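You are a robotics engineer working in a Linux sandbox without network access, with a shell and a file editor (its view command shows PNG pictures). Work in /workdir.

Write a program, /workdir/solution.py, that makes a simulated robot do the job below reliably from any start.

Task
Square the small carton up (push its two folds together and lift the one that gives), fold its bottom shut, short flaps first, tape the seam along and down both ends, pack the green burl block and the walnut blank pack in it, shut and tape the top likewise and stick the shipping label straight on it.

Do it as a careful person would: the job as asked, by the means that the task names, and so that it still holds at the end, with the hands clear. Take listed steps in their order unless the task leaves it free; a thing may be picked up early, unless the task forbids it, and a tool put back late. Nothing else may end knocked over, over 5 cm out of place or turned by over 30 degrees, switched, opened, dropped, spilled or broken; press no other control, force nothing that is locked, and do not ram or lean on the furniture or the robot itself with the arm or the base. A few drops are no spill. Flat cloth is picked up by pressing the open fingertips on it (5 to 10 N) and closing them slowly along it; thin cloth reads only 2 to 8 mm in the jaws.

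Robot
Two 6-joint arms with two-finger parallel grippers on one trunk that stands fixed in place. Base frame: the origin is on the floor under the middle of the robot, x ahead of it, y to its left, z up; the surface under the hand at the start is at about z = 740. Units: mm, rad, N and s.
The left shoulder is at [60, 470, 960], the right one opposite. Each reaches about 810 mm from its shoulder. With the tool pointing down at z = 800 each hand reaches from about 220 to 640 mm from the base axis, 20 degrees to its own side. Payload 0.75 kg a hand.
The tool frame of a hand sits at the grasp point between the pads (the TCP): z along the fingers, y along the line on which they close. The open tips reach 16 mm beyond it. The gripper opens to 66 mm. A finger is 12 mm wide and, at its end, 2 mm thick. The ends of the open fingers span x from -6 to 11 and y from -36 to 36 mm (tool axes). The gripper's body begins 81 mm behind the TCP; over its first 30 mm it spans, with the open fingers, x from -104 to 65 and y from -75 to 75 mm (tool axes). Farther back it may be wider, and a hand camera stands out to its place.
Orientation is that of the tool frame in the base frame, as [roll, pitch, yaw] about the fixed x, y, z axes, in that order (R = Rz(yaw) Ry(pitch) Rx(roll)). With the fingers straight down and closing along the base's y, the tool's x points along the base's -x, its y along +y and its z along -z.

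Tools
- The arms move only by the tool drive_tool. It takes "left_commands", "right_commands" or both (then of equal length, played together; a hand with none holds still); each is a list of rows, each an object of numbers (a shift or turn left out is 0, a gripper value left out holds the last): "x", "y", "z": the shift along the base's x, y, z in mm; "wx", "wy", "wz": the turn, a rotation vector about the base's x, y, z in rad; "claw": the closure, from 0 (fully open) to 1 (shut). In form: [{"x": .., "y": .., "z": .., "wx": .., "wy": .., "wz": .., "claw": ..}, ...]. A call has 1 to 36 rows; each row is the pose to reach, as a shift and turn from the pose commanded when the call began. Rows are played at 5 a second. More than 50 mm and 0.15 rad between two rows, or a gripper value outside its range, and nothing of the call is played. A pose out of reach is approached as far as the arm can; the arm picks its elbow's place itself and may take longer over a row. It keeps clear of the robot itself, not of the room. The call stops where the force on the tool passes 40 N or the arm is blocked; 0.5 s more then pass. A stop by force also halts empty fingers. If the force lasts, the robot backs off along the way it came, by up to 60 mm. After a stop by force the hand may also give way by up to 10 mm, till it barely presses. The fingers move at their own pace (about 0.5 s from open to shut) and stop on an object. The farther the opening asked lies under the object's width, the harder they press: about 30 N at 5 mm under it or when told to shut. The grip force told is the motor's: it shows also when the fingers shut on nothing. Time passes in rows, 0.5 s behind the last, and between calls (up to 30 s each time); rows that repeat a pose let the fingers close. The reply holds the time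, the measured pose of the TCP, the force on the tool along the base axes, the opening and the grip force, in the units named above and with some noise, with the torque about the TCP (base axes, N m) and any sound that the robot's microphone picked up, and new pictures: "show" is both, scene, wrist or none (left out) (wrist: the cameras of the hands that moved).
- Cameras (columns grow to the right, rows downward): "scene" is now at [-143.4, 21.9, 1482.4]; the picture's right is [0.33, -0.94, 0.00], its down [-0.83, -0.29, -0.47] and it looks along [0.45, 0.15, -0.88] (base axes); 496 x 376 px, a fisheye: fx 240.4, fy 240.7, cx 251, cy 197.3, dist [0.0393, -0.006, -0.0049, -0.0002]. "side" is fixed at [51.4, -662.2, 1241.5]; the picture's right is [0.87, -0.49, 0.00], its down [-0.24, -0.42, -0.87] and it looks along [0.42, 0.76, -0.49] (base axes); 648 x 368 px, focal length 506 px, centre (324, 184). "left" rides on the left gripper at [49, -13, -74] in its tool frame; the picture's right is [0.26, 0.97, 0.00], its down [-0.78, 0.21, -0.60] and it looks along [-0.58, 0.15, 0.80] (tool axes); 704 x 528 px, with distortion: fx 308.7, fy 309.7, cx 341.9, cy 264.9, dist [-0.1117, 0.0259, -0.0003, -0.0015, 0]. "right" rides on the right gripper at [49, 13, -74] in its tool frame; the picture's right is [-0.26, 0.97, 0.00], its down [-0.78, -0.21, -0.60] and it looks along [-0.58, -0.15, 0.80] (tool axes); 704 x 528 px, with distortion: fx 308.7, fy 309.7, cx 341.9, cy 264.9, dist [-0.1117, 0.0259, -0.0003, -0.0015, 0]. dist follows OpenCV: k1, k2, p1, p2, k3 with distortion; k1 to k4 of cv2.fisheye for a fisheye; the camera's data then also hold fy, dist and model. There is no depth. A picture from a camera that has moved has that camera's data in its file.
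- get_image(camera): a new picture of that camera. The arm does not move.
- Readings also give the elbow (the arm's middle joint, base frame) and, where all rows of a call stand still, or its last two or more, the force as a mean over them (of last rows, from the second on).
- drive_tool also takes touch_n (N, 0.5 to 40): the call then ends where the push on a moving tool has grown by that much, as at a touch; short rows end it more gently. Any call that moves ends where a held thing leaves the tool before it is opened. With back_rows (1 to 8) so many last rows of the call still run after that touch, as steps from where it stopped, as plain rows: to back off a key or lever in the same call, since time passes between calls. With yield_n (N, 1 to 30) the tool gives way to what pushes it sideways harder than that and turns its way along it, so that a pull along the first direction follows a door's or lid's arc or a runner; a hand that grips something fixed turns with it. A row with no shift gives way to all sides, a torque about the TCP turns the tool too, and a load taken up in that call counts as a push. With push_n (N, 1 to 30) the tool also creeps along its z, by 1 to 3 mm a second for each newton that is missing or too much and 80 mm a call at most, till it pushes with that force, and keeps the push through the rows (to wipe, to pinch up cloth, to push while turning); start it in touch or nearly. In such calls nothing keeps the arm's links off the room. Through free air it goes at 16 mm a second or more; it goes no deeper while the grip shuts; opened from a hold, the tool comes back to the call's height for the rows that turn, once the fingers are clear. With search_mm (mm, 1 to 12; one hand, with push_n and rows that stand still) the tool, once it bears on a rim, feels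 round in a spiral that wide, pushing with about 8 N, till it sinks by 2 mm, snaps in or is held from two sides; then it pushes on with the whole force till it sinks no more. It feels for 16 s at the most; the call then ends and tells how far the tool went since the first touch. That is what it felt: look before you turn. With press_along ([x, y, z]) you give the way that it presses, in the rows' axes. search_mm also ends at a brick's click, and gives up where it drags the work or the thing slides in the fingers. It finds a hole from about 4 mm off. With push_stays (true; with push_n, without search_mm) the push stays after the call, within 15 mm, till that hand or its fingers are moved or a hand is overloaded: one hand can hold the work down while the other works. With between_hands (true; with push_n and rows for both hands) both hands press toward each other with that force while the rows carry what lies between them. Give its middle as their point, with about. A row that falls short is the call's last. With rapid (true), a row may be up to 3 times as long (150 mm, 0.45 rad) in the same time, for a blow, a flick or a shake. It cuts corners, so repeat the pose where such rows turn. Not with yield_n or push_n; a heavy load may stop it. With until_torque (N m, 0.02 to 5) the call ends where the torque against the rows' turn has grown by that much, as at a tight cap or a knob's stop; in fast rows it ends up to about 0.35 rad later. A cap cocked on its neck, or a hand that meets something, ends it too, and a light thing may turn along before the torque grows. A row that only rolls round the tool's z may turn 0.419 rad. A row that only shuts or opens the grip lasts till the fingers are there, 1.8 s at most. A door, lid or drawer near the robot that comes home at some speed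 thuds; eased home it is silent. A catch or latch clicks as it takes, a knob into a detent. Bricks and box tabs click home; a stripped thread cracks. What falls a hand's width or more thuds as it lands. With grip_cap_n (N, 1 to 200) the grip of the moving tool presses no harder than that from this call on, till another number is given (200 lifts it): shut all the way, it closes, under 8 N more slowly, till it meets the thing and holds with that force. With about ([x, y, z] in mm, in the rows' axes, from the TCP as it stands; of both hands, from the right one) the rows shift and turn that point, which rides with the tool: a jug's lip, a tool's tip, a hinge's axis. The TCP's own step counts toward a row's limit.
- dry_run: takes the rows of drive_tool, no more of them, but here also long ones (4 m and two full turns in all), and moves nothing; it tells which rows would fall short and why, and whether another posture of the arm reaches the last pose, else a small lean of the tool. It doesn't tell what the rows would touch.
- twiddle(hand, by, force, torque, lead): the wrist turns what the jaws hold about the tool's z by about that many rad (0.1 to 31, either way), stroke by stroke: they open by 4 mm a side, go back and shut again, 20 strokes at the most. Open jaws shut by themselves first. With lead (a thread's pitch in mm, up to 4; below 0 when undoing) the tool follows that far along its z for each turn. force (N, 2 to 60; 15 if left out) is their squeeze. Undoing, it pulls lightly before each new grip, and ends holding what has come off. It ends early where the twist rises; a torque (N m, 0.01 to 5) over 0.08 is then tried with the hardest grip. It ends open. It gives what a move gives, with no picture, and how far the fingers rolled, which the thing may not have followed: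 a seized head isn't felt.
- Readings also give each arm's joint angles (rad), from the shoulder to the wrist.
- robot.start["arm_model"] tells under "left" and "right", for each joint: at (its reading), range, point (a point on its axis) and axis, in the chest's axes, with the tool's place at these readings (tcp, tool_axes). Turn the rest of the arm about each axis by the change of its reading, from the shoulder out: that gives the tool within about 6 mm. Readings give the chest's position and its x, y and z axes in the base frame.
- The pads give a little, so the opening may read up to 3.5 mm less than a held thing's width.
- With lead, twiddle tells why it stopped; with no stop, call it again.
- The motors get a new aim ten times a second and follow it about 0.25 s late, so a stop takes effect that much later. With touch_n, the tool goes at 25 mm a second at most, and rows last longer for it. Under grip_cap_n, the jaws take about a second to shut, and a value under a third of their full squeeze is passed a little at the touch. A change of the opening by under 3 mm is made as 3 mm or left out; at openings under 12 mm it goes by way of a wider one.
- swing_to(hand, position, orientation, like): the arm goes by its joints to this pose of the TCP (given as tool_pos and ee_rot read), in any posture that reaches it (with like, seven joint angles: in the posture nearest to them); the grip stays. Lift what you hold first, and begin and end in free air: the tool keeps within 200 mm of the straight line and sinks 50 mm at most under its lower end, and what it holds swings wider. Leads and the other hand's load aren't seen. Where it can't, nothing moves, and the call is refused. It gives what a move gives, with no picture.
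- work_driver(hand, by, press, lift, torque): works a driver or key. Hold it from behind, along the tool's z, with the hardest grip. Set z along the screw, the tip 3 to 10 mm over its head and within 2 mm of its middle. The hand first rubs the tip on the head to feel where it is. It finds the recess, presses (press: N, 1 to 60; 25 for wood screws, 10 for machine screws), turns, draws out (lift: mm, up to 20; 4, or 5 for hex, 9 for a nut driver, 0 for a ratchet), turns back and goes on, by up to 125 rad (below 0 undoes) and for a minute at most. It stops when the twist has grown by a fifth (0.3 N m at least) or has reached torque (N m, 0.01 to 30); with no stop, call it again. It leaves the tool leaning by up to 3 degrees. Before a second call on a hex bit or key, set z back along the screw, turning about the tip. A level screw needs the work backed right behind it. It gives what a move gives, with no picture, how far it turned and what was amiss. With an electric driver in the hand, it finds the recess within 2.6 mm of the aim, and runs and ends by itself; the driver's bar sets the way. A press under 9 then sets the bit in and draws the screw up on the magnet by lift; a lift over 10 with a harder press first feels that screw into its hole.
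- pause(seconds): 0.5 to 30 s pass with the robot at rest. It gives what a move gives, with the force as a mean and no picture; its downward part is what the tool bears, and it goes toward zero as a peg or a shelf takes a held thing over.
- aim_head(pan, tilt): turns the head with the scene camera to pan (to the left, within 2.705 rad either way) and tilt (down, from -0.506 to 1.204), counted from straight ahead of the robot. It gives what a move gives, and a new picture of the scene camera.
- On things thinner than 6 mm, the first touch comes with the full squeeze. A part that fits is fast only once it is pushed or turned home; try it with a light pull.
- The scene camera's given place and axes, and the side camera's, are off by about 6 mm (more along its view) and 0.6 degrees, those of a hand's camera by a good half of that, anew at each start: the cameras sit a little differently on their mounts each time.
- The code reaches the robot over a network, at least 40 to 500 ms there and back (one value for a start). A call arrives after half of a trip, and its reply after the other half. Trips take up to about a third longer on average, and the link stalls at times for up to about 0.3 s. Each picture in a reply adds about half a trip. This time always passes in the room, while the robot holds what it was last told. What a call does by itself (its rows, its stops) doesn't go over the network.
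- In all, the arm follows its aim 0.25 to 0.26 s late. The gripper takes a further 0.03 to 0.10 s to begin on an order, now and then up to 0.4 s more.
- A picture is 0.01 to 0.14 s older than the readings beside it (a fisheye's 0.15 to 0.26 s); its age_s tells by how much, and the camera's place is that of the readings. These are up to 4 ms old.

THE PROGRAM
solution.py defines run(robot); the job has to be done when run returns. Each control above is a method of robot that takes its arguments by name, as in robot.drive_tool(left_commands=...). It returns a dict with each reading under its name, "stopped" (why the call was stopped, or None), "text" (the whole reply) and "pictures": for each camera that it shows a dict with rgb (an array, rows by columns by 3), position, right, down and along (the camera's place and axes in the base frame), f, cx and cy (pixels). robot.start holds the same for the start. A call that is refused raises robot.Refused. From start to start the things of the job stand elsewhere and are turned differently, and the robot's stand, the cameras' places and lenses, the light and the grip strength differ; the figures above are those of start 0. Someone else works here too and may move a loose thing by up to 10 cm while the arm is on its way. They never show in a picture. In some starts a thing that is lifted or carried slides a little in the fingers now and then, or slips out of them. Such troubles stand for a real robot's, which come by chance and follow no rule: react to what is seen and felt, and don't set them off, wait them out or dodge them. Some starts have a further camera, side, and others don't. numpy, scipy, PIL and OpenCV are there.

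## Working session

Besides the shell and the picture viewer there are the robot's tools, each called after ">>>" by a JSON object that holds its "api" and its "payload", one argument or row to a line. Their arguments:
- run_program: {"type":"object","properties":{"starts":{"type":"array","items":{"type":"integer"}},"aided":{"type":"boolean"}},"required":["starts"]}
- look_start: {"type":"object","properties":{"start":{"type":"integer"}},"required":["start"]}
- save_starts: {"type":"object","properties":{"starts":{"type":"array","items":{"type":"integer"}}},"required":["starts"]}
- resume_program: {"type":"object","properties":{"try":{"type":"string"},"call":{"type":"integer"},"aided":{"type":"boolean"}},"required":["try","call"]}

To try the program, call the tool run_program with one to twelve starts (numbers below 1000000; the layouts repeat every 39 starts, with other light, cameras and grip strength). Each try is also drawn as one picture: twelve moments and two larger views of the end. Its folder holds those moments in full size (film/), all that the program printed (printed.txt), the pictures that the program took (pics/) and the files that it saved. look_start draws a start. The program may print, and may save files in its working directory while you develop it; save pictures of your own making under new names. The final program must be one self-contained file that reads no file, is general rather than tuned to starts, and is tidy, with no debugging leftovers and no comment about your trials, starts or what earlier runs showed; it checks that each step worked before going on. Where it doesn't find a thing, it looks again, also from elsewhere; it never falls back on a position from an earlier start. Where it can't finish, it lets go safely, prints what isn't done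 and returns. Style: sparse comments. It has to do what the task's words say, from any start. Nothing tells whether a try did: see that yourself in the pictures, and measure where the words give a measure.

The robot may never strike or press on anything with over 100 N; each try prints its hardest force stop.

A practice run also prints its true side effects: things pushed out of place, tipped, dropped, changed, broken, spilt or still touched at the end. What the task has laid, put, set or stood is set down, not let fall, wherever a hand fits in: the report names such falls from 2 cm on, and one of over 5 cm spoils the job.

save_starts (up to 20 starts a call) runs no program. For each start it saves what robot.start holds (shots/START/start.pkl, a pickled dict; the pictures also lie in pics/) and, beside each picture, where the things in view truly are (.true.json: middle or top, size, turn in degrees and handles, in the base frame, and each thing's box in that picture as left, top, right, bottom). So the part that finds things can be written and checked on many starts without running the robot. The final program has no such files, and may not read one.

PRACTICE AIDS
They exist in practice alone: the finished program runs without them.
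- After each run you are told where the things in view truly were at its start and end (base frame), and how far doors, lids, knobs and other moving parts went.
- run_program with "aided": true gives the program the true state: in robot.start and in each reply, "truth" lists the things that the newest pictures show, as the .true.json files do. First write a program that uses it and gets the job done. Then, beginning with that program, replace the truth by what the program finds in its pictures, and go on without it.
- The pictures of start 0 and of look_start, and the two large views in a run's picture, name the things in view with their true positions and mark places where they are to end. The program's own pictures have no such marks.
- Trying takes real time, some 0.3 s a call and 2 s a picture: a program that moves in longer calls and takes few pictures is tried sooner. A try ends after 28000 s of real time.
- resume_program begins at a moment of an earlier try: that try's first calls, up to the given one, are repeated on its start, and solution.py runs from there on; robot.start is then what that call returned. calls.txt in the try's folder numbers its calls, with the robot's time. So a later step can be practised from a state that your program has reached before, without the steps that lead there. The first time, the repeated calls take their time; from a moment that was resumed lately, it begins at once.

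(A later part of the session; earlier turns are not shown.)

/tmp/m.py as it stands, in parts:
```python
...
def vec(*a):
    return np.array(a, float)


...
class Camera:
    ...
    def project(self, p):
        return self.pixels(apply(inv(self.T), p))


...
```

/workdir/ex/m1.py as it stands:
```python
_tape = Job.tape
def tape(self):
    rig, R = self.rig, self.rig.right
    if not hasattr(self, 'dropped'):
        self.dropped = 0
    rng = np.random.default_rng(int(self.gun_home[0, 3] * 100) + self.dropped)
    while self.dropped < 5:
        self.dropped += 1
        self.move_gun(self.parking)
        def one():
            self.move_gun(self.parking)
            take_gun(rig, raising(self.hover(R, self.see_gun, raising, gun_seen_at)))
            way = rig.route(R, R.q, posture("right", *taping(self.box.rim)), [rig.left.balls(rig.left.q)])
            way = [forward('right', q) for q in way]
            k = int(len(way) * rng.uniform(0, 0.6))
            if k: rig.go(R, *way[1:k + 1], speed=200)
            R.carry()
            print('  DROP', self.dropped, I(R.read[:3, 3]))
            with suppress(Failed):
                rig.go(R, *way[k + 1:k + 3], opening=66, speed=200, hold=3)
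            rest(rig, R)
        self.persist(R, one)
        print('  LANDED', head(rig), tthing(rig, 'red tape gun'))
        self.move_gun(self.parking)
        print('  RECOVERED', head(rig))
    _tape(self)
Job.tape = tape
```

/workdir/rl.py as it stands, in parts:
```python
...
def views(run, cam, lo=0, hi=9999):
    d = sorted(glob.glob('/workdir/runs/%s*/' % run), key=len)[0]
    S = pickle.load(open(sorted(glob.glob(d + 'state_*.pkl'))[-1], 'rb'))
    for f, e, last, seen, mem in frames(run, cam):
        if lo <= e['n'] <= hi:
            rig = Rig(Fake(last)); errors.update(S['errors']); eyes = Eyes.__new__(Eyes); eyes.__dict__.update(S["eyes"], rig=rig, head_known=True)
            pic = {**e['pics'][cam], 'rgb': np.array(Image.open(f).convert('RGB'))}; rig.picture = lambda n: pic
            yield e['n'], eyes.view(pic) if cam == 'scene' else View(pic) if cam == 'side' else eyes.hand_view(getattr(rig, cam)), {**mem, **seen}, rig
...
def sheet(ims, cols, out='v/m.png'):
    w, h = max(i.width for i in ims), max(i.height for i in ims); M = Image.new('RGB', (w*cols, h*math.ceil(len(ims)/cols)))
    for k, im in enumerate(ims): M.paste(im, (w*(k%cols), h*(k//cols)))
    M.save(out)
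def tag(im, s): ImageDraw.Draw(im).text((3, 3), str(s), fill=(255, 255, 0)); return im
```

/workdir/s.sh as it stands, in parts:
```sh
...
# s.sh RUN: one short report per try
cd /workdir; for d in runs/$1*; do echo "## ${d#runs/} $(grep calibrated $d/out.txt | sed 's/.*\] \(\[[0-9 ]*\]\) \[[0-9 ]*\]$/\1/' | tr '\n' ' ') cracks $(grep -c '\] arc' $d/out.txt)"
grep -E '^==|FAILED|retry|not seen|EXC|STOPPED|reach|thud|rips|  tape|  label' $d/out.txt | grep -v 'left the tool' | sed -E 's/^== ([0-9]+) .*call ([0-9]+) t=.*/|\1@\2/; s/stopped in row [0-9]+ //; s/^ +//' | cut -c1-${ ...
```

>>> {"api": "run_program", "payload": {
  "starts": [2,5,7,11,16,18,25,30],
  "aided": true
}}

```text
start 2: the program ran to its end; ended at 545 s after 252 calls; force stops 0; side effects: ship gun on the floor; work shorts was pushed out of place; picture: runs/089_start2/film.png
truly, at the start (base frame, mm): small carton middle [420.0, -85.0, 742.0], turned -86.0 degrees; green burl block middle [455.0, 148.0, 757.0], turned 54.0 degrees; small carton inside top [376.0, -88.0, 818.0], turned -86.0 degrees; walnut blank pack middle [489.0, 310.0, 751.0], turned -104.0 degrees; shipping label middle [596.0, 250.0, 815.0], turned -70.0 degrees; maple pen blank middle [397.0, 415.0, 785.0], turned -90.0 degrees; blue sealing ring middle [331.0, 431.0, 767.0], turned -90.0 degrees; small carton left bottom flap middle [333.0, -56.0, 748.0], turned to 0.0 degrees (shut 90.0, open 0.0); small carton front bottom flap middle [332.0, -92.0, 742.0], turned to 0.0 degrees (shut 90.0, open 0.0); maple pen blank middle [397.0, 460.0, 785.0], turned -90.0 degrees; label feeder middle [621.0, 259.0, 777.0], turned -70.0 degrees; small carton left wall middle [418.0, -50.0, 748.0],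 turned to 2.0 degrees (shut 90.0, open 0.0); small carton left top flap middle [502.0, -44.0, 748.0], turned to 0.0 degrees (shut 90.0, open 0.0); small carton back bottom flap middle [342.0, -241.0, 751.0], turned to 0.0 degrees (shut 90.0, open 0.0); blue sealing ring middle [331.0, 487.0, 767.0], turned -90.0 degrees; maple pen blank middle [397.0, 505.0, 785.0], turned -90.0 degrees
truly, at the end (base frame, mm): small carton middle [307.0, -186.0, 866.0], turned -29.0 degrees; green burl block middle [455.0, 148.0, 757.0], turned 54.0 degrees; small carton inside top [343.0, -119.0, 911.0], turned -29.0 degrees; walnut blank pack middle [489.0, 310.0, 751.0], turned -104.0 degrees; shipping label middle [596.0, 250.0, 815.0], turned -70.0 degrees; maple pen blank middle [397.0, 505.0, 785.0], turned -90.0 degrees; maple pen blank middle [397.0, 460.0, 785.0], turned -90.0 degrees; maple pen blank middle [397.0, 415.0, 785.0], turned -90.0 degrees; small carton front bottom flap middle [321.0, -159.0, 940.0], turned to 53.5 degrees (shut 90.0, open 0.0); inlet valve middle [392.0, 592.0, 774.0], turned -90.0 degrees; black dial gauge middle [397.0, 650.0, 787.0], turned -90.0 degrees; fittings board middle [365.0, 540.0, 755.0], turned -90.0 degrees; small carton right bottom flap middle [409.0, -154.0, 914.0], turned to 88.1 degrees (shut 90.0, open 0.0)
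truly, parts that move: small carton left bottom flap turns from 90 (shut) to 0 (open) degrees: 0 at the start, 0 to 143.7 on the way, 87.9 at the end; small carton front bottom flap turns from 90 (shut) to 0 (open) degrees: 0 at the start, -0.4 to 90.7 on the way, 53.5 at the end; small carton left wall turns from 90 (shut) to 0 (open) degrees: 2 at the start, 2 to 135 on the way, 89 at the end; small carton left top flap turns from 90 (shut) to 0 (open) degrees: 0 at the start, 0 to 0 on the way, 0 at the end; small carton back bottom flap turns from 90 (shut) to 0 (open) degrees: 0 at the start, 0 to 90.6 on the way, 53.5 at the end; small carton front top flap turns from 90 (shut) to 0 (open) degrees: 0 at the start, -5.2 to 6.1 on the way, 1.5 at the end; small carton back wall turns from 90 (shut) to 0 (open) degrees: 178 at the start, 45 to 178 on the way, 91 at the end; small carton back top flap turns from 90 (shut) to 0 (open) degrees: 0 at the start, -3.9 to 8.3 on the way, 0.1 at the end

start 5: the program ran to its end; ended at 1286 s after 596 calls; force stops 0; side effects: none; picture: runs/089_start5/film.png
truly, at the start (base frame, mm): small carton middle [495.0, -35.0, 742.0], turned -90.0 degrees; green burl block middle [532.0, 128.0, 757.0], turned -17.0 degrees; small carton inside top [450.0, -35.0, 818.0], turned -90.0 degrees; walnut blank pack middle [500.0, 262.0, 751.0], turned 75.0 degrees; shipping label middle [605.0, 240.0, 815.0], turned -90.0 degrees; small carton back bottom flap middle [406.0, -185.0, 751.0], turned to 0.0 degrees (shut 90.0, open 0.0); maple pen blank middle [447.0, 415.0, 785.0], turned -90.0 degrees; small carton front bottom flap middle [406.0, -35.0, 742.0], turned to 0.0 degrees (shut 90.0,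 open 0.0); small carton left bottom flap middle [410.0, 0.0, 748.0], turned to 0.0 degrees (shut 90.0, open 0.0); small carton right bottom flap middle [410.0, -220.0, 744.0], turned to -0.0 degrees (shut 90.0, open 0.0); blue sealing ring middle [381.0, 431.0, 767.0], turned -90.0 degrees; maple pen blank middle [447.0, 460.0, 785.0], turned -90.0 degrees; small carton back wall middle [495.0, -185.0, 751.0], turned to 178.0 degrees (shut 90.0, open 0.0); small carton left wall middle [495.0, 0.0, 748.0], turned to 2.0 degrees (shut 90.0, open 0.0); small carton right wall middle [495.0, -220.0, 744.0], turned to 2.0 degrees (shut 90.0, open 0.0); label feeder middle [631.0, 240.0, 777.0], turned -90.0 degrees
truly, at the end (base frame, mm): small carton middle [298.0, -200.0, 866.0], turned -36.0 degrees; green burl block middle [532.0, 128.0, 757.0], turned -17.0 degrees; small carton inside top [343.0, -138.0, 911.0], turned -36.0 degrees; walnut blank pack middle [500.0, 262.0, 751.0], turned 75.0 degrees; shipping label middle [605.0, 240.0, 815.0], turned -90.0 degrees; small carton front bottom flap middle [320.0, -169.0, 917.0], turned to 90.3 degrees (shut 90.0, open 0.0); maple pen blank middle [447.0, 505.0, 785.0], turned -90.0 degrees; maple pen blank middle [447.0, 460.0, 785.0], turned -90.0 degrees; maple pen blank middle [447.0, 415.0, 785.0], turned -90.0 degrees; small carton right bottom flap middle [406.0, -182.0, 913.0], turned to 90.0 degrees (shut 90.0, open 0.0); fittings board middle [415.0, 540.0, 755.0], turned -90.0 degrees; inlet valve middle [442.0, 592.0, 774.0], turned -90.0 degrees; black dial gauge middle [447.0, 650.0, 787.0], turned -90.0 degrees; small carton right wall middle [436.0, -206.0, 866.0], turned to 87.4 degrees (shut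 90.0, open 0.0); red tape gun middle [470.0, -602.0, 769.0], turned -126.0 degrees; small carton left bottom flap middle [286.0, -97.0, 913.0], turned to 90.0 degrees (shut 90.0, open 0.0)
truly, parts that move: small carton back bottom flap turns from 90 (shut) to 0 (open) degrees: 0 at the start, 0 to 90.3 on the way, 90.3 at the end; small carton front bottom flap turns from 90 (shut) to 0 (open) degrees: 0 at the start, -1.5 to 90.4 on the way, 90.3 at the end; small carton left bottom flap turns from 90 (shut) to 0 (open) degrees: 0 at the start, 0 to 144.1 on the way, 90 at the end; small carton right bottom flap turns from 90 (shut) to 0 (open) degrees: -0 at the start, -0 to 145.4 on the way, 90 at the end; small carton back wall turns from 90 (shut) to 0 (open) degrees: 178 at the start, 45 to 178 on the way, 92.6 at the end; small carton left wall turns from 90 (shut) to 0 (open) degrees: 2 at the start, 2 to 135 on the way, 87.4 at the end; small carton right wall turns from 90 (shut) to 0 (open) degrees: 2 at the start, 2 to 135 on the way, 87.4 at the end; small carton left top flap turns from 90 (shut) to 0 (open) degrees: 0 at the start, 0 to 0 on the way, 0 at the end

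start 7: the program ran to its end; ended at 114 s after 80 calls; force stops 0; side effects: none; picture: runs/089_start7/film.png
truly, at the start (base frame, mm): small carton middle [406.0, -130.0, 742.0], turned -115.0 degrees; green burl block middle [342.0, 103.0, 757.0], turned -26.0 degrees; small carton inside top [365.0, -112.0, 818.0], turned -115.0 degrees; walnut blank pack middle [395.0, 255.0, 751.0], turned -49.0 degrees; shipping label middle [547.0, 206.0, 815.0], turned -115.0 degrees; small carton left bottom flap middle [343.0, -63.0, 748.0], turned to 0.0 degrees (shut 90.0, open 0.0); small carton front bottom flap middle [325.0, -93.0, 742.0], turned to 0.0 degrees (shut 90.0, open 0.0); maple pen blank middle [347.0, 365.0, 785.0], turned -90.0 degrees; small carton left wall middle [420.0, -98.0, 748.0], turned to 2.0 degrees (shut 90.0, open 0.0); label feeder middle [570.0, 195.0, 777.0], turned -115.0 degrees; small carton back bottom flap middle [263.0, -229.0, 751.0], turned to 0.0 degrees (shut 90.0, open 0.0); maple pen blank middle [347.0, 410.0, 785.0], turned -90.0 degrees; small carton left top flap middle [498.0, -134.0, 748.0], turned to 0.0 degrees (shut 90.0, open 0.0); small carton back wall middle [343.0, -266.0, 751.0], turned to 178.0 degrees (shut 90.0, open 0.0); blue sealing ring middle [281.0, 381.0, 767.0], turned -90.0 degrees; small carton front top flap middle [486.0, -167.0, 742.0], turned to 0.0 degrees (shut 90.0, open 0.0)
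truly, at the end (base frame, mm): small carton middle [406.0, -130.0, 742.0], turned -115.0 degrees; green burl block middle [342.0, 103.0, 757.0], turned -26.0 degrees; small carton inside top [365.0, -112.0, 818.0], turned -115.0 degrees; walnut blank pack middle [395.0, 255.0, 751.0], turned -49.0 degrees; shipping label middle [547.0, 206.0, 815.0], turned -115.0 degrees; maple pen blank middle [347.0, 455.0, 785.0], turned -90.0 degrees; wide steel washer middle [281.0, 493.0, 767.0], turned -90.0 degrees; black dial gauge middle [347.0, 600.0, 787.0], turned -90.0 degrees; blue sealing ring middle [281.0, 437.0, 767.0], turned -90.0 degrees; maple pen blank middle [347.0, 410.0, 785.0], turned -90.0 degrees; wide steel washer middle [281.0, 549.0, 767.0], turned -90.0 degrees; inlet valve middle [342.0, 542.0, 774.0], turned -90.0 degrees; blue sealing ring middle [281.0, 381.0, 767.0], turned -90.0 degrees; maple pen blank middle [347.0, 365.0, 785.0], turned -90.0 degrees; fittings board middle [315.0, 490.0, 755.0], turned -90.0 degrees; small carton right wall middle [329.0, -299.0, 744.0], turned to 2.0 degrees (shut 90.0, open 0.0)
truly, parts that move: small carton left bottom flap turns from 90 (shut) to 0 (open) degrees: 0 at the start, 0 to 0 on the way, 0 at the end; small carton front bottom flap turns from 90 (shut) to 0 (open) degrees: 0 at the start, 0 to 0 on the way, 0 at the end; small carton left wall turns from 90 (shut) to 0 (open) degrees: 2 at the start, 2 to 2 on the way, 2 at the end; small carton back bottom flap turns from 90 (shut) to 0 (open) degrees: 0 at the start, 0 to 0 on the way, 0 at the end; small carton left top flap turns from 90 (shut) to 0 (open) degrees: 0 at the start, 0 to 0 on the way, 0 at the end; small carton back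 wall turns from 90 (shut) to 0 (open) degrees: 178 at the start, 178 to 178 on the way, 178 at the end; small carton front top flap turns from 90 (shut) to 0 (open) degrees: 0 at the start, 0 to 0 on the way, 0 at the end; small carton right wall turns from 90 (shut) to 0 (open) degrees: 2 at the start, 2 to 2 on the way, 2 at the end

start 11: the program ran to its end; ended at 480 s after 207 calls; force stops 0; side effects: none; picture: runs/089_start11/film.png
truly, at the start (base frame, mm): small carton middle [423.0, -108.0, 742.0], turned -76.0 degrees; green burl block middle [345.0, 211.0, 757.0], turned -105.0 degrees; small carton inside top [379.0, -119.0, 818.0], turned -76.0 degrees; walnut blank pack middle [475.0, 257.0, 751.0], turned -102.0 degrees; shipping label middle [608.0, 72.0, 815.0], turned -100.0 degrees; maple pen blank middle [397.0, 315.0, 785.0], turned -90.0 degrees; maple pen blank middle [397.0, 360.0, 785.0], turned -90.0 degrees; blue sealing ring middle [331.0, 331.0, 767.0], turned -90.0 degrees; maple pen blank middle [397.0, 405.0, 785.0], turned -90.0 degrees; blue sealing ring middle [331.0, 387.0, 767.0], turned -90.0 degrees; small carton left bottom flap middle [332.0, -94.0, 748.0], turned to 0.0 degrees (shut 90.0, open 0.0); small carton front bottom flap middle [336.0, -129.0, 742.0], turned to 0.0 degrees (shut 90.0, open 0.0); push-in hose tail middle [397.0, 448.0, 769.0], turned -90.0 degrees; wide steel washer middle [331.0, 443.0, 767.0], turned -90.0 degrees; fittings board middle [365.0, 440.0, 755.0], turned -90.0 degrees; small carton left wall middle [414.0, -74.0, 748.0], turned to 2.0 degrees (shut 90.0, open 0.0)
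truly, at the end (base frame, mm): small carton middle [303.0, -178.0, 866.0], turned -32.0 degrees; green burl block middle [345.0, 211.0, 757.0], turned -105.0 degrees; small carton inside top [343.0, -112.0, 911.0], turned -32.0 degrees; walnut blank pack middle [475.0, 257.0, 751.0], turned -102.0 degrees; shipping label middle [608.0, 72.0, 815.0], turned -100.0 degrees; black dial gauge middle [397.0, 550.0, 787.0], turned -90.0 degrees; inlet valve middle [392.0, 492.0, 774.0], turned -90.0 degrees; maple pen blank middle [397.0, 405.0, 785.0], turned -90.0 degrees; maple pen blank middle [397.0, 360.0, 785.0], turned -90.0 degrees; fittings board middle [365.0, 440.0, 755.0], turned -90.0 degrees; small carton front bottom flap middle [319.0, -152.0, 940.0], turned to 53.5 degrees (shut 90.0, open 0.0); red tape gun middle [494.0, -407.0, 827.0], turned 173.0 degrees; maple pen blank middle [397.0, 315.0, 785.0], turned -90.0 degrees; small carton right bottom flap middle [407.0, -152.0, 915.0], turned to 87.7 degrees (shut 90.0, open 0.0); small carton right wall middle [439.0, -172.0, 866.0], turned to 89.3 degrees (shut 90.0, open 0.0)
truly, parts that move: small carton left bottom flap turns from 90 (shut) to 0 (open) degrees: 0 at the start, 0 to 143.1 on the way, 87.7 at the end; small carton front bottom flap turns from 90 (shut) to 0 (open) degrees: 0 at the start, -2.6 to 90.7 on the way, 53.5 at the end; small carton left wall turns from 90 (shut) to 0 (open) degrees: 2 at the start, 2 to 135 on the way, 89.3 at the end; small carton left top flap turns from 90 (shut) to 0 (open) degrees: 0 at the start, 0 to 0 on the way, -0 at the end; small carton front top flap turns from 90 (shut) to 0 (open) degrees: 0 at the start, -4.3 to 5.2 on the way, 1.3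 at the end; small carton back wall turns from 90 (shut) to 0 (open) degrees: 178 at the start, 45 to 178 on the way, 90.7 at the end; small carton back top flap turns from 90 (shut) to 0 (open) degrees: 0 at the start, -2.8 to 7.5 on the way, 0.6 at the end; small carton back bottom flap turns from 90 (shut) to 0 (open) degrees: 0 at the start, -1.8 to 90.7 on the way, 53.5 at the end

start 16: the program ran to its end; ended at 961 s after 490 calls; force stops 0; side effects: none; picture: runs/089_start16/film.png
truly, at the start (base frame, mm): small carton middle [518.0, -27.0, 742.0], turned -91.0 degrees; green burl block middle [443.0, 134.0, 757.0], turned -12.0 degrees; small carton inside top [474.0, -27.0, 818.0], turned -91.0 degrees; walnut blank pack middle [434.0, 267.0, 751.0], turned -114.0 degrees; shipping label middle [586.0, 269.0, 815.0], turned -80.0 degrees; maple pen blank middle [397.0, 415.0, 785.0], turned -90.0 degrees; blue sealing ring middle [331.0, 431.0, 767.0], turned -90.0 degrees; maple pen blank middle [397.0, 460.0, 785.0], turned -90.0 degrees; small carton left bottom flap middle [434.0, 9.0, 748.0], turned to 0.0 degrees (shut 90.0, open 0.0); label feeder middle [612.0, 273.0, 777.0], turned -80.0 degrees; blue sealing ring middle [331.0, 487.0, 767.0], turned -90.0 degrees; small carton front bottom flap middle [429.0, -26.0, 742.0], turned to 0.0 degrees (shut 90.0, open 0.0); maple pen blank middle [397.0, 505.0, 785.0], turned -90.0 degrees; small carton left wall middle [519.0, 8.0, 748.0], turned to 2.0 degrees (shut 90.0, open 0.0); small carton back bottom flap middle [427.0, -176.0, 751.0], turned to 0.0 degrees (shut 90.0, open 0.0); small carton right bottom flap middle [430.0, -211.0, 744.0], turned to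 -0.0 degrees (shut 90.0, open 0.0)
truly, at the end (base frame, mm): small carton middle [273.0, -170.0, 866.0], turned -40.0 degrees; green burl block middle [443.0, 134.0, 757.0], turned -12.0 degrees; small carton inside top [322.0, -111.0, 911.0], turned -40.0 degrees; walnut blank pack middle [434.0, 267.0, 751.0], turned -114.0 degrees; shipping label middle [586.0, 269.0, 815.0], turned -80.0 degrees; maple pen blank middle [397.0, 505.0, 785.0], turned -90.0 degrees; maple pen blank middle [397.0, 460.0, 785.0], turned -90.0 degrees; maple pen blank middle [397.0, 415.0, 785.0], turned -90.0 degrees; inlet valve middle [392.0, 592.0, 774.0], turned -90.0 degrees; fittings board middle [365.0, 540.0, 755.0], turned -90.0 degrees; black dial gauge middle [397.0, 650.0, 787.0], turned -90.0 degrees; small carton front bottom flap middle [292.0, -147.0, 940.0], turned to 53.4 degrees (shut 90.0, open 0.0); small carton right bottom flap middle [382.0, -159.0, 914.0], turned to 88.8 degrees (shut 90.0, open 0.0); small carton right wall middle [410.0, -185.0, 866.0], turned to 87.4 degrees (shut 90.0, open 0.0)
truly, parts that move: small carton left bottom flap turns from 90 (shut) to 0 (open) degrees: 0 at the start, 0 to 144.4 on the way, 88.8 at the end; small carton front bottom flap turns from 90 (shut) to 0 (open) degrees: 0 at the start, -1.2 to 90.6 on the way, 53.4 at the end; small carton left wall turns from 90 (shut) to 0 (open) degrees: 2 at the start, 2 to 135 on the way, 87.4 at the end; small carton back bottom flap turns from 90 (shut) to 0 (open) degrees: 0 at the start, -0.4 to 90.5 on the way, 53.4 at the end; small carton right bottom flap turns from 90 (shut) to 0 (open) degrees: -0 at the start, -0 to 145.8 on the way, 88.8 at the end; small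 carton left top flap turns from 90 (shut) to 0 (open) degrees: 0 at the start, 0 to 0 on the way, 0 at the end; small carton front top flap turns from 90 (shut) to 0 (open) degrees: 0 at the start, -3.3 to 4.3 on the way, 1.3 at the end; small carton back wall turns from 90 (shut) to 0 (open) degrees: 178 at the start, 45 to 178 on the way, 92.6 at the end

start 18: the program ran to its end; ended at 751 s after 336 calls; force stops 0; side effects: none; picture: runs/089_start18/film.png
truly, at the start (base frame, mm): small carton middle [420.0, -44.0, 742.0], turned -97.0 degrees; green burl block middle [379.0, 191.0, 757.0], turned 52.0 degrees; small carton inside top [376.0, -39.0, 818.0], turned -97.0 degrees; walnut blank pack middle [374.0, 304.0, 751.0], turned 178.0 degrees; shipping label middle [561.0, 253.0, 815.0], turned -127.0 degrees; small carton left bottom flap middle [340.0, 1.0, 748.0], turned to 0.0 degrees (shut 90.0, open 0.0); small carton front bottom flap middle [332.0, -34.0, 742.0], turned to 0.0 degrees (shut 90.0, open 0.0); maple pen blank middle [397.0, 415.0, 785.0], turned -90.0 degrees; small carton left wall middle [424.0, -10.0, 748.0], turned to 2.0 degrees (shut 90.0, open 0.0); label feeder middle [582.0, 238.0, 777.0], turned -127.0 degrees; small carton back bottom flap middle [314.0, -182.0, 751.0], turned to 0.0 degrees (shut 90.0, open 0.0); small carton back wall middle [402.0, -193.0, 751.0], turned to 178.0 degrees (shut 90.0, open 0.0); maple pen blank middle [397.0, 460.0, 785.0], turned -90.0 degrees; blue sealing ring middle [331.0, 431.0, 767.0], turned -90.0 degrees; small carton left top flap middle [509.0, -20.0, 748.0], turned to 0.0 degrees (shut 90.0, open 0.0); small carton front top flap middle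 [508.0, -55.0, 742.0], turned to 0.0 degrees (shut 90.0, open 0.0)
truly, at the end (base frame, mm): small carton middle [300.0, -179.0, 866.0], turned -32.0 degrees; green burl block middle [379.0, 191.0, 757.0], turned 52.0 degrees; small carton inside top [340.0, -114.0, 911.0], turned -32.0 degrees; walnut blank pack middle [374.0, 304.0, 751.0], turned 178.0 degrees; shipping label middle [561.0, 253.0, 815.0], turned -127.0 degrees; maple pen blank middle [397.0, 505.0, 785.0], turned -90.0 degrees; maple pen blank middle [397.0, 460.0, 785.0], turned -90.0 degrees; maple pen blank middle [397.0, 415.0, 785.0], turned -90.0 degrees; wide steel washer middle [331.0, 599.0, 767.0], turned -90.0 degrees; push-in hose tail middle [397.0, 548.0, 769.0], turned -90.0 degrees; inlet valve middle [392.0, 592.0, 774.0], turned -90.0 degrees; small carton front bottom flap middle [316.0, -153.0, 940.0], turned to 53.3 degrees (shut 90.0, open 0.0); black dial gauge middle [397.0, 650.0, 787.0], turned -90.0 degrees; fittings board middle [365.0, 540.0, 755.0], turned -90.0 degrees; wide steel washer middle [331.0, 655.0, 767.0], turned -90.0 degrees; small carton right bottom flap middle [404.0, -153.0, 915.0], turned to 87.9 degrees (shut 90.0, open 0.0)
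truly, parts that move: small carton left bottom flap turns from 90 (shut) to 0 (open) degrees: 0 at the start, 0 to 143.4 on the way, 87.9 at the end; small carton front bottom flap turns from 90 (shut) to 0 (open) degrees: 0 at the start, -2.2 to 90.3 on the way, 53.3 at the end; small carton left wall turns from 90 (shut) to 0 (open) degrees: 2 at the start, 2 to 135 on the way, 89 at the end; small carton back bottom flap turns from 90 (shut) to 0 (open) degrees: 0 at the start, -1.8 to 90.3 on the way, 53.2 at the end; small carton back wall turns from 90 (shut) to 0 (open) degrees: 178 at the start, 45 to 178 on the way, 91 at the end; small carton left top flap turns from 90 (shut) to 0 (open) degrees: 0 at the start, 0 to 0 on the way, 0 at the end; small carton front top flap turns from 90 (shut) to 0 (open) degrees: 0 at the start, -4.1 to 4.2 on the way, 1.3 at the end; small carton back top flap turns from 90 (shut) to 0 (open) degrees: 0 at the start, -2.4 to 7 on the way, 0.3 at the end

start 25: the program ran to its end; ended at 931 s after 504 calls; force stops 0; side effects: none; picture: runs/089_start25/film.png
truly, at the start (base frame, mm): small carton middle [374.0, -125.0, 742.0], turned -85.0 degrees; green burl block middle [377.0, 74.0, 757.0], turned -163.0 degrees; small carton inside top [330.0, -128.0, 818.0], turned -85.0 degrees; walnut blank pack middle [457.0, 201.0, 751.0], turned -88.0 degrees; shipping label middle [584.0, 183.0, 815.0], turned -105.0 degrees; small carton left bottom flap middle [287.0, -96.0, 748.0], turned to 0.0 degrees (shut 90.0, open 0.0); small carton front bottom flap middle [286.0, -132.0, 742.0], turned to 0.0 degrees (shut 90.0, open 0.0); small carton left wall middle [372.0, -90.0, 748.0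], turned to 2.0 degrees (shut 90.0, open 0.0); small carton back bottom flap middle [298.0, -281.0, 751.0], turned to 0.0 degrees (shut 90.0, open 0.0); small carton back wall middle [386.0, -274.0, 751.0], turned to 178.0 degrees (shut 90.0, open 0.0); small carton left top flap middle [456.0, -83.0, 748.0], turned to 0.0 degrees (shut 90.0, open 0.0); small carton front top flap middle [463.0, -118.0, 742.0], turned to 0.0 degrees (shut 90.0, open 0.0); maple pen blank middle [397.0, 315.0, 785.0], turned -90.0 degrees; small carton back top flap middle [475.0, -267.0, 751.0], turned to 0.0 degrees (shut 90.0, open 0.0); blue sealing ring middle [331.0, 331.0, 767.0], turned -90.0 degrees; maple pen blank middle [397.0, 360.0, 785.0], turned -90.0 degrees
truly, at the end (base frame, mm): small carton middle [257.0, -184.0, 866.0], turned -44.0 degrees; green burl block middle [455.0, 198.0, 779.0], turned 92.0 degrees; walnut blank pack middle [457.0, 201.0, 751.0], turned -88.0 degrees; shipping label middle [584.0, 183.0, 815.0], turned -105.0 degrees; black dial gauge middle [397.0, 550.0, 787.0], turned -90.0 degrees; wide steel washer middle [331.0, 499.0, 767.0], turned -90.0 degrees; wide steel washer middle [331.0, 443.0, 767.0], turned -90.0 degrees; wide steel washer middle [331.0, 555.0, 767.0], turned -90.0 degrees; inlet valve middle [392.0, 492.0, 774.0], turned -90.0 degrees; small carton front bottom flap middle [279.0, -162.0, 940.0], turned to 53.5 degrees (shut 90.0, open 0.0); maple pen blank middle [397.0, 405.0, 785.0], turned -90.0 degrees; maple pen blank middle [397.0, 360.0, 785.0], turned -90.0 degrees; small carton right bottom flap middle [364.0, -180.0, 915.0], turned to 88.0 degrees (shut 90.0, open 0.0); fittings board middle [365.0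, 440.0, 755.0], turned -90.0 degrees; small carton right wall middle [391.0, -207.0, 866.0], turned to 90.0 degrees (shut 90.0, open 0.0); maple pen blank middle [397.0, 315.0, 785.0], turned -90.0 degrees
truly, parts that move: small carton left bottom flap turns from 90 (shut) to 0 (open) degrees: 0 at the start, 0 to 143.1 on the way, 87.3 at the end; small carton front bottom flap turns from 90 (shut) to 0 (open) degrees: 0 at the start, -0.1 to 90.6 on the way, 53.5 at the end; small carton left wall turns from 90 (shut) to 0 (open) degrees: 2 at the start, 2 to 135 on the way, 90 at the end; small carton back bottom flap turns from 90 (shut) to 0 (open) degrees: 0 at the start, 0 to 90.5 on the way, 53.4 at the end; small carton back wall turns from 90 (shut) to 0 (open) degrees: 178 at the start, 45 to 178 on the way, 90 at the end; small carton left top flap turns from 90 (shut) to 0 (open) degrees: 0 at the start, 0 to 0 on the way, 0 at the end; small carton front top flap turns from 90 (shut) to 0 (open) degrees: 0 at the start, -3.7 to 3.7 on the way, 1.5 at the end; small carton back top flap turns from 90 (shut) to 0 (open) degrees: 0 at the start, -2 to 7 on the way, 0.3 at the end

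start 30: the program ran to its end; ended at 739 s after 352 calls; force stops 0; side effects: none; picture: runs/089_start30/film.png
truly, at the start (base frame, mm): small carton middle [407.0, -281.0, 742.0], turned -82.0 degrees; green burl block middle [350.0, -10.0, 757.0], turned -41.0 degrees; small carton inside top [363.0, -287.0, 818.0], turned -82.0 degrees; walnut blank pack middle [517.0, 139.0, 751.0], turned -178.0 degrees; shipping label middle [548.0, -20.0, 815.0], turned -88.0 degrees; small carton back wall middle [427.0, -430.0, 751.0], turned to 178.0 degrees (shut 90.0, open 0.0); small carton right wall middle [432.0, -465.0, 744.0], turned to 2.0 degrees (shut 90.0, open 0.0); small carton back bottom flap middle [339.0, -442.0, 751.0], turned to 0.0 degrees (shut 90.0, open 0.0); small carton right bottom flap middle [348.0, -476.0, 744.0], turned to -0.0 degrees (shut 90.0, open 0.0); small carton back top flap middle [515.0, -418.0, 751.0], turned to 0.0 degrees (shut 90.0, open 0.0); small carton right top flap middle [516.0, -453.0, 744.0], turned to -0.0 degrees (shut 90.0, open 0.0); small carton front bottom flap middle [319.0, -293.0, 742.0], turned to 0.0 degrees (shut 90.0, open 0.0); small carton left wall middle [402.0, -246.0, 748.0], turned to 2.0 degrees (shut 90.0, open 0.0); small carton front top flap middle [495.0, -269.0, 742.0], turned to 0.0 degrees (shut 90.0, open 0.0); small carton left bottom flap middle [318.0, -258.0, 748.0], turned to 0.0 degrees (shut 90.0, open 0.0); small carton left top flap middle [487.0, -235.0, 748.0], turned to 0.0 degrees (shut 90.0, open 0.0)
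truly, at the end (base frame, mm): small carton middle [319.0, -190.0, 866.0], turned -26.0 degrees; green burl block middle [519.0, 137.0, 779.0], turned 2.0 degrees; small carton inside top [352.0, -121.0, 911.0], turned -26.0 degrees; walnut blank pack middle [517.0, 139.0, 751.0], turned -178.0 degrees; shipping label middle [548.0, -20.0, 815.0], turned -88.0 degrees; black dial gauge middle [397.0, 450.0, 787.0], turned -90.0 degrees; inlet valve middle [392.0, 392.0, 774.0], turned -90.0 degrees; small carton front bottom flap middle [335.0, -156.0, 917.0], turned to 90.4 degrees (shut 90.0, open 0.0); maple pen blank middle [397.0, 305.0, 785.0], turned -90.0 degrees; fittings board middle [365.0, 340.0, 755.0], turned -90.0 degrees; small carton right bottom flap middle [420.0, -153.0, 912.0], turned to 91.2 degrees (shut 90.0, open 0.0); maple pen blank middle [397.0, 260.0, 785.0], turned -90.0 degrees; red tape gun middle [478.0, -599.0, 769.0], turned -126.0 degrees; small carton left bottom flap middle [287.0, -90.0, 912.0], turned to 91.3 degrees (shut 90.0, open 0.0)
truly, parts that move: small carton back wall turns from 90 (shut) to 0 (open) degrees: 178 at the start, 45 to 178 on the way, 91.5 at the end; small carton right wall turns from 90 (shut) to 0 (open) degrees: 2 at the start, 2 to 135 on the way, 88.5 at the end; small carton back bottom flap turns from 90 (shut) to 0 (open) degrees: 0 at the start, -1.5 to 90.4 on the way, 90.4 at the end; small carton right bottom flap turns from 90 (shut) to 0 (open) degrees: -0 at the start, -0 to 145.2 on the way, 91.2 at the end; small carton back top flap turns from 90 (shut) to 0 (open) degrees: 0 at the start, -3.7 to 8.3 on the way, -0.4 at the end; small carton right top flap turns from 90 (shut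) to 0 (open) degrees: -0 at the start, -0 to -0 on the way, -0 at the end; small carton front bottom flap turns from 90 (shut) to 0 (open) degrees: 0 at the start, -0.7 to 90.5 on the way, 90.4 at the end; small carton left wall turns from 90 (shut) to 0 (open) degrees: 2 at the start, 2 to 135 on the way, 88.5 at the end
```

```bash
cd /workdir; for s in 7 2 11 18; do echo "## $s"; grep -E '^==|FAILED|retry|not seen|EXC|STOPPED|DROP|LANDED|RECOV|_gun from|   gun \[|rips|  tape' runs/089_start$s/out.txt | cut -c1-150 | uniq | head -48; done
```

```text
## 7
== 0 look the table over: call 2 t=0
   gun [234 18 -6 62] 79 0.72 [493 -501] 31
  the flat carton not seen at once
  FAILED: the flat carton can't be seen
   gun [259 13 -8 62] 82 0.71 [495 -503] 30
  the flat carton not seen at once
  FAILED: the flat carton can't be seen
   gun [248 26 -6 64] 81 0.71 [495 -503] 31
  the flat carton not seen at once
  FAILED: the flat carton can't be seen
   gun [256 27 -9 62] 82 0.72 [493 -502] 31
  the flat carton not seen at once
  FAILED: the flat carton can't be seen
   gun [258 27 -6 61] 82 0.72 [493 -501] 31
  the flat carton not seen at once
  FAILED: the flat carton can't be seen
EXC Failed("the flat carton can't be seen") [('attempt', 1815), ('attempt', 1810), ('survey', 1922), ('see_flat', 1880), ('find', 1859)]
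## 2
== 0 look the table over: call 2 t=0
   gun [290 46 7 46] 86 0.77 [453 -399] -8
== 1 make room: call 33 t=64
   gun [286 50 -2 50] 86 0.76 [453 -399] -8
   gun [288 48 0 50] 86 0.77 [453 -399] -8
   gun [284 42 3 52] 86 0.77 [453 -399] -8
  turn_gun from [453 -399 740] -8 1.0 comfort 0.30
   gun [258 76 -18 156] 81 0.79 [479 -600] -124
== 2 square the carton up: call 47 t=87
  [86] STOPPED stopped in row 6 (right hand): the held thing left the tool; the comma
== 3 stand it on end: call 97 t=197
== 4 fold the bottom shut: call 106 t=222
== 5 tape the bottom: call 133 t=301
   gun [255 83 -21 153] 80 0.79 [479 -600] -124
   gun [256 84 -20 152] 80 0.79 [479 -600] -124
   gun [258 81 -22 157] 81 0.79 [479 -600] -124
  [141] STOPPED stopped in row 8 (right hand): the held thing left the tool; the comma
  retry: the right hand lost what it held
   gun [242 58 -24 149] 78 0.80 [477 -582] -133
   gun [254 66 -21 154] 79 0.80 [477 -582] -133
  DROP 1 [462 -564 1099]
  LANDED [156 t341] -
   gun [21 -66 16 186] 88 0.57 [509 -700] -165
   gun [22 -77 22 192] 89 0.56 [509 -700] -165
   gun [20 -92 14 188] 88 0.57 [509 -700] -165
  turn_gun from [509 -700 798] -165 -1.0 comfort 0.25
   gun [-21 72 152 24] 70 0.55 [389 -686] -28
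   gun [-23 84 160 20] 71 0.56 [392 -690] -25
  topple_gun from [392 -690 788] -26 0.0 comfort 0.30
   gun [-52 90 101 -15] 66 0.61 [364 -731] -39
   gun [-50 89 106 -6] 66 0.60 [360 -729] -39
  topple_gun from [360 -729 788] -40 0.0 comfort 0.30
   gun [-96 79 118 -24] 68 0.52 [323 -765] -51
   gun [-86 81 119 -20] 68 0.52 [322 -764] -51
  topple_gun from [322 -764 788] -51 0.0 comfort 0.30
   gun [-86 94 122 -25] 69 0.61 [260 -781] -52
   gun [-66 95 120 -20] 69 0.64 [260 -782] -52
  topple_gun from [260 -782 788] -53 0.0 comfort 0.30
  the tape gun not seen at once
  FAILED: the tape gun can't be seen
   gun [-328 -242 -162 -144] 10 0.10 [475 -183] 156
  the tape gun not seen at once
   gun [-320 -236 -155 -125] 15 0.05 [550 -187] -199
   gun [-350 -206 -133 -126] 18 0.04 [520 -202] 160
   gun [-320 -218 -148 -134] 12 0.11 [472 -183] 156
  FAILED: the tape gun can't be seen
   gun [-339 -234 -150 -133] 12 0.06 [477 -192] 148
  the tape gun not seen at once
## 11
== 0 look the table over: call 2 t=0
   gun [228 38 5 36] 83 0.81 [532 -513] -4
== 1 make room: call 33 t=70
   gun [230 36 6 40] 84 0.81 [533 -512] -4
   gun [230 35 2 47] 84 0.81 [533 -513] -4
   gun [232 38 8 42] 84 0.81 [532 -513] -4
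  turn_gun from [532 -513 740] -5 1.0 comfort 0.30
   gun [270 90 -16 156] 82 0.80 [478 -575] -123
== 2 square the carton up: call 47 t=98
  [93] STOPPED stopped in row 4 (right hand): the held thing left the tool; the comma
== 3 stand it on end: call 106 t=239
== 4 fold the bottom shut: call 115 t=264
== 5 tape the bottom: call 145 t=354
   gun [259 81 -18 152] 80 0.80 [477 -574] -123
   gun [270 88 -18 152] 82 0.81 [478 -575] -123
   gun [270 88 -17 154] 82 0.80 [478 -575] -123
  DROP 1 [506 -457 1105]
  LANDED [157 t379] -
   gun [-98 -46 -71 -47] 42 0.29 [563 -488] 163
  the tape gun not seen at once
   gun [-94 -53 -65 -47] 37 0.16 [620 -474] -186
   gun [-107 -56 -73 -52] 38 0.16 [614 -486] -186
   gun [-100 -56 -69 -46] 38 0.16 [613 -479] 172
  FAILED: the tape gun can't be seen
   gun [-94 -44 -63 -44] 42 0.30 [576 -493] 163
  the tape gun not seen at once
   gun [-102 -58 -75 -54] 36 0.18 [618 -486] -181
   gun [-96 -58 -69 -46] 39 0.16 [616 -486] -186
   gun [-101 -54 -68 -49] 37 0.16 [613 -480] -187
  FAILED: the tape gun can't be seen
   gun [-96 -46 -62 -45] 39 0.19 [613 -487] -183
  the tape gun not seen at once
   gun [-96 -50 -66 -50] 41 0.29 [584 -492] 165
   gun [-104 -58 -69 -52] 38 0.17 [616 -486] -186
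   gun [-100 -52 -70 -52] 41 0.35 [584 -491] 161
  FAILED: the tape gun can't be seen
   gun [-99 -46 -66 -48] 42 0.26 [567 -493] 157
  the tape gun not seen at once
   gun [-92 -54 -71 -43] 39 0.16 [617 -476] -184
   gun [-104 -60 -74 -56] 37 0.20 [627 -491] -187
   gun [-99 -48 -70 -49] 41 0.34 [583 -493] 162
  FAILED: the tape gun can't be seen
   gun [-102 -46 -70 -53] 42 0.28 [570 -492] 164
  the tape gun not seen at once
   gun [-97 -54 -65 -51] 36 0.21 [650 -486] -185
   gun [-92 -52 -66 -43] 40 0.17 [614 -483] -188
   gun [-94 -20 -68 -48] 47 0.20 [538 -484] 158
  FAILED: the tape gun can't be seen
## 18
== 0 look the table over: call 2 t=0
   gun [294 41 24 72] 86 0.82 [465 -446] 6
== 1 make room: call 33 t=71
   gun [302 45 24 71] 87 0.81 [464 -447] 6
   gun [298 45 26 68] 87 0.81 [465 -446] 6
   gun [298 45 24 68] 87 0.81 [465 -446] 6
  turn_gun from [465 -446 740] 7 1.0 comfort 0.30
   gun [276 92 -18 160] 82 0.81 [483 -574] -125
== 2 square the carton up: call 47 t=99
== 3 stand it on end: call 96 t=218
== 4 fold the bottom shut: call 105 t=243
== 5 tape the bottom: call 136 t=335
   gun [278 97 -16 162] 83 0.82 [483 -574] -125
   gun [276 89 -22 162] 82 0.82 [483 -574] -125
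   gun [278 92 -24 159] 83 0.82 [483 -574] -125
  DROP 1 [516 -434 1109]
  LANDED [148 t361] [483 -382 827] y180 t90
   gun [-50 12 77 -28] 69 0.36 [510 -376] 162
   gun [-80 10 78 2] 68 0.36 [510 -376] 162
   gun [-80 9 76 -5] 68 0.37 [509 -375] 162
  topple_gun from [509 -375 788] 162 0.0 comfort 0.30
   gun [-102 56 -78 -46] 60 0.41 [527 -395] 156
   gun [-98 62 -78 -50] 61 0.44 [522 -392] 156
  topple_gun from [522 -392 786] 157 0.0 comfort 0.30
   gun [-96 26 -75 -43] 54 0.41 [508 -474] 152
  the tape gun not seen at once
   gun [-92 62 -62 -40] 61 0.41 [488 -464] 150
   gun [-97 50 -70 -46] 59 0.44 [502 -470] 152
  topple_gun from [502 -470 786] 153 0.0 comfort 0.30
   gun [-96 50 -68 -44] 58 0.41 [433 -533] 143
   gun [-95 56 31 -35] 59 0.41 [433 -533] 143
  topple_gun from [433 -533 786] 144 0.0 comfort 0.30
   gun [-38 -19 18 -22] 54 0.35 [441 -547] 155
  the tape gun not seen at once
   gun [-48 -12 26 -34] 57 0.38 [440 -546] 156
   gun [-28 -10 25 -10] 55 0.37 [429 -538] 151
   gun [-44 -24 18 -22] 54 0.35 [442 -549] 157
  FAILED: the tape gun can't be seen
   gun [-34 -15 18 -28] 54 0.38 [444 -546] 158
  the tape gun not seen at once
   gun [-42 -18 22 -22] 55 0.35 [443 -548] 159
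   gun [-30 -14 22 -14] 55 0.43 [438 -542] 156
   gun [-39 -12 26 -15] 56 0.36 [430 -541] 153
  FAILED: the tape gun can't be seen
   gun [-38 -20 10 -14] 52 0.35 [454 -550] 158
  the tape gun not seen at once
   gun [-36 -6 26 -22] 56 0.35 [441 -545] 157
   gun [-28 -15 11 -14] 52 0.41 [444 -546] 157
```

```bash
cd /workdir && for s in 5 16 25 30; do echo "## $s"; grep -E '^== [5-9E]|FAILED|retry|EXC|STOPPED|DROP|LANDED|RECOV|_gun from|rips|  tape' runs/089_start$s/out.txt | sed 's/_gun from//; s/comfort//; s/stopped in row//' | cut -c1-70 | uniq | head -60 | tr '\n' ';' | tr -s ' '; echo; done; python3 - <<'EOF'
from rl import *
ims=[]
for run,lo,hi in (('089_start11',157,159),('089_start18',148,150),('089_start18',165,175)):
    for n,v,t,rig in list(views(run,'scene',lo,hi))[:1]:
        u,w=v.project(vec(490,-420,790)).astype(int)
        ims.append(tag(Image.fromarray(v.rgb).crop((u-60,w-60,u+60,w+60)).resize((420,420),Image.BICUBIC),(run,n)))
for n,v,t,rig in list(views('089_start18','right',148,200))[:3]:
    ims.append(tag(Image.fromarray(v.rgb).resize((420,315)),n))
sheet(ims,3)
EOF
```

```text
## 5
 turn [530 -441 740] 6 1.0 0.30; [164] STOPPED 6 (right hand): the held thing left the tool; the com;== 5 tape the bottom: call 215 t=494; DROP 1 [519 -478 1105]; LANDED [227 t519] -; turn [654 -339 740] 148 1.0 0.03; RECOVERED [238 t543]; DROP 2 [452 -594 1097]; LANDED [249 t566] -; turn [590 -575 740] 139 1.0 0.21; RECOVERED [260 t590]; DROP 3 [526 -438 1108]; LANDED [272 t616] -; FAILED: the tape gun can't be seen; retry: the tape gun can't be seen; FAILED: the tape gun can't be seen; retry: the tape gun can't be seen; topple [563 -452 786] 150 0.0 0.30; topple [537 -530 786] 150 0.0 0.30; topple [578 -490 788] -152 0.0 0.30; retry: the tape gun can't be seen;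 topple [569 -440 788] -170 0.0 0.30; topple [576 -398 788] 171 0.0 0.30; topple [595 -360 788] 156 0.0 0.30; topple [628 -334 788] 141 0.0 0.30; retry: the tape gun won't go to its place; FAILED: the tape gun won't go to its place; topple [657 -310 788] 129 0.0 0.30; topple [689 -298 788] 116 0.0 0.24; topple [721 -294 788] 104 0.0 0.26; pull [749 -280 740] 106 1.0 0.15; pull [673 -407 740] 106 1.0 0.30; turn [610 -489 740] 149 1.0 0.22; rips [2, 4, 1]; tape seam 1.00 near 1.00; tape far 0.92;== 6 turn it over: call 594 t=1286;== END t=1286 flaps [346 -140 -36 93 -1 90 90 90 90];
## 16
 turn [524 -382 740] 1 1.0 0.30; [85] STOPPED 6 (right hand): the held thing left the tool; the comm;== 5 tape the bottom: call 132 t=316; DROP 1 [502 -512 1099]; LANDED [144 t339] -; turn [667 -574 740] 148 1.0 0.13; RECOVERED [155 t364]; DROP 2 [514 -471 1103]; LANDED [167 t390] -; pull [698 -497 740] 142 1.0 0.30; turn [584 -546 740] 169 1.0 0.26; RECOVERED [187 t428]; DROP 3 [449 -607 1093]; LANDED [198 t450] [511 -677 790] y140 t90; topple [534 -658 788] 141 0.0 0.30; topple [565 -634 788] 127 0.0 0.30; topple [599 -626 788] 113 0.0 0.30; topple [633 -628 788] 101 0.0 0.30; topple [663 -635 788] 90 0.0 0.30; topple [688 -645 788] 79 0.0 0.28; topple [719 -655 788] 76 0.0 0.30; FAILED: the tape gun won't go to its place; topple [747 -665 788] 68 0.0 0.16; retry: the right hand can't reach [ 690. -640. 809.]; retry: the right hand can't reach [ 689. -640. 809.]; retry: the right hand can't reach [ 690. -640. 809.]; FAILED: the right hand can't reach [ 690. -640. 809.]; retry: the right hand can't reach [ 690. -640. 809.]; FAILED: the right hand can't reach [ 690. -640. 809.]; retry: the right hand can't reach [ 689. -640. 809.]; retry: the right hand can't reach [ 690. -640. 809.]; retry: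 the right hand can't reach [ 689. -640. 809.]; retry: the right hand can't reach [ 690. -640. 809.]; retry: the right hand can't reach [ 690. -641. 809.]; retry: the right hand can't reach [ 690. -640. 809.]; FAILED: the right hand can't reach [ 690. -640. 809.]; retry: the right hand can't reach [ 690. -640. 809.]; FAILED: the right hand can't reach [ 690. -640. 809.];EXC Failed("the right hand can't reach [ 690. -640. 809.]") [('persis;
## 25
 turn [512 -582 740] 20 1.0 0.30; [102] STOPPED 6 (right hand): the held thing left the tool; the com;== 5 tape the bottom: call 150 t=331; DROP 1 [468 -557 1097]; LANDED [162 t351] -; turn [627 -638 740] 131 1.0 0.15; RECOVERED [173 t374]; DROP 2 [507 -438 1107]; LANDED [185 t397] -; turn [637 -426 740] 127 1.0 0.12; RECOVERED [196 t417]; DROP 3 [494 -479 1104]; LANDED [208 t441] [567 -443 791] y172 t90; topple [572 -417 788] 171 0.0 0.30; topple [590 -377 788] 157 0.0 0.30; topple [614 -346 788] 142 0.0 0.30; topple [644 -325 788] 126 0.0 0.30; topple [675 -316 788] 113 0.0 0.30; topple [707 -313 788] 101 0.0 0.30; topple [723 -313 788] 88 0.0 0.21; FAILED: the tape gun won't go to its place; topple [760 -323 788] 85 0.0 0.16; topple [797 -320 788] 84 0.0 0.04; retry: the right hand can't reach [ 812. -275. 916.]; FAILED: the right hand can't reach [ 812. -275. 916.]; retry: the right hand can't reach [ 812. -275. 916.]; FAILED: the right hand can't reach [ 812. -275. 916.]; retry: the right hand can't reach [ 812. -275. 916.]; retry: the right hand can't reach [ 811. -276. 916.]; retry: the right hand can't reach [ 812. -275. 916.]; retry: the right hand can't reach [ 811. -276. 916.]; retry: the right hand can't reach [ 811. -275. 916.]; retry: the right hand can't reach [ 812. -276. 916.]; retry: the right hand can't reach [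 812. -275. 916.]; retry: the right hand can't reach [ 811. -274. 916.]; retry: the right hand can't reach [ 811. -276. 916.]; retry: the right hand can't reach [ 811. -275. 916.]; retry: the right hand can't reach [ 812. -274. 916.]; retry: the right hand can't reach [ 812. -276. 916.]; retry: the right hand can't reach [ 812. -275. 916.]; FAILED: the right hand can't reach [ 812. -275. 916.]; retry: the right hand can't reach [ 812. -275. 916.]; retry: the right hand can't reach [ 813. -276. 916.]; retry: the right hand can't reach [ 812. -275. 916.]; retry: the right hand can't reach [ 812. -276. 916.]; retry: the right hand can't reach [ 811. -276. 916.]; retry: the right hand can't reach [ 811. -275. 916.]; retry: the right hand can't reach [ 812. -274. 916.]; retry: the right hand can't reach [ 812. -276. 916.]; retry: the right hand can't reach [ 812. -275. 916.]; retry: the right hand can't reach [ 811. -275. 916.]; retry: the right hand can't reach [ 812. -275. 916.]; retry: the right hand can't reach [ 811. -275. 916.]; retry: the right hand can't reach [ 812. -275. 916.]; retry: the right hand can't reach [ 812. -276. 916.]; retry: the right hand can't reach [ 811. -275. 916.]; FAILED: the right hand can't reach [ 811. -275. 916.];EXC Failed("the right hand can't reach [ 811. -275. 916.]") [('persis;
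## 30
 turn [525 -678 740] 4 1.0 0.30; [101] STOPPED 6 (right hand): the held thing left the tool; the com;== 5 tape the bottom: call 149 t=330; DROP 1 [454 -618 1095]; LANDED [160 t350] -; turn [613 -589 740] 120 1.0 0.20; RECOVERED [171 t372]; DROP 2 [526 -428 1110]; LANDED [183 t397] -; pull [708 -492 740] 149 1.0 0.30; turn [575 -577 740] 149 1.0 0.21; RECOVERED [204 t441]; DROP 3 [518 -474 1107]; LANDED [216 t464] -; turn [660 -550 740] 127 1.0 0.02; RECOVERED [227 t485]; DROP 4 [527 -426 1108]; LANDED [239 t509] -; pull [704 -470 740] 147 1.0 0.30; turn [577 -566 740] 147 1.0 0.21; RECOVERED [260 t553]; DROP 5 [519 -471 1106]; LANDED [272 t578] -; pull [641 -581 740] 97 1.0 0.30; turn [539 -592 740] 143 1.0 0.30; RECOVERED [293 t621]; rips [1, 3, 1]; tape seam 1.00 near 0.92; tape far 1.00;== 6 turn it over: call 352 t=739;== END t=739 flaps [353 -122 -25 92 -1 90 91 90 91];
```

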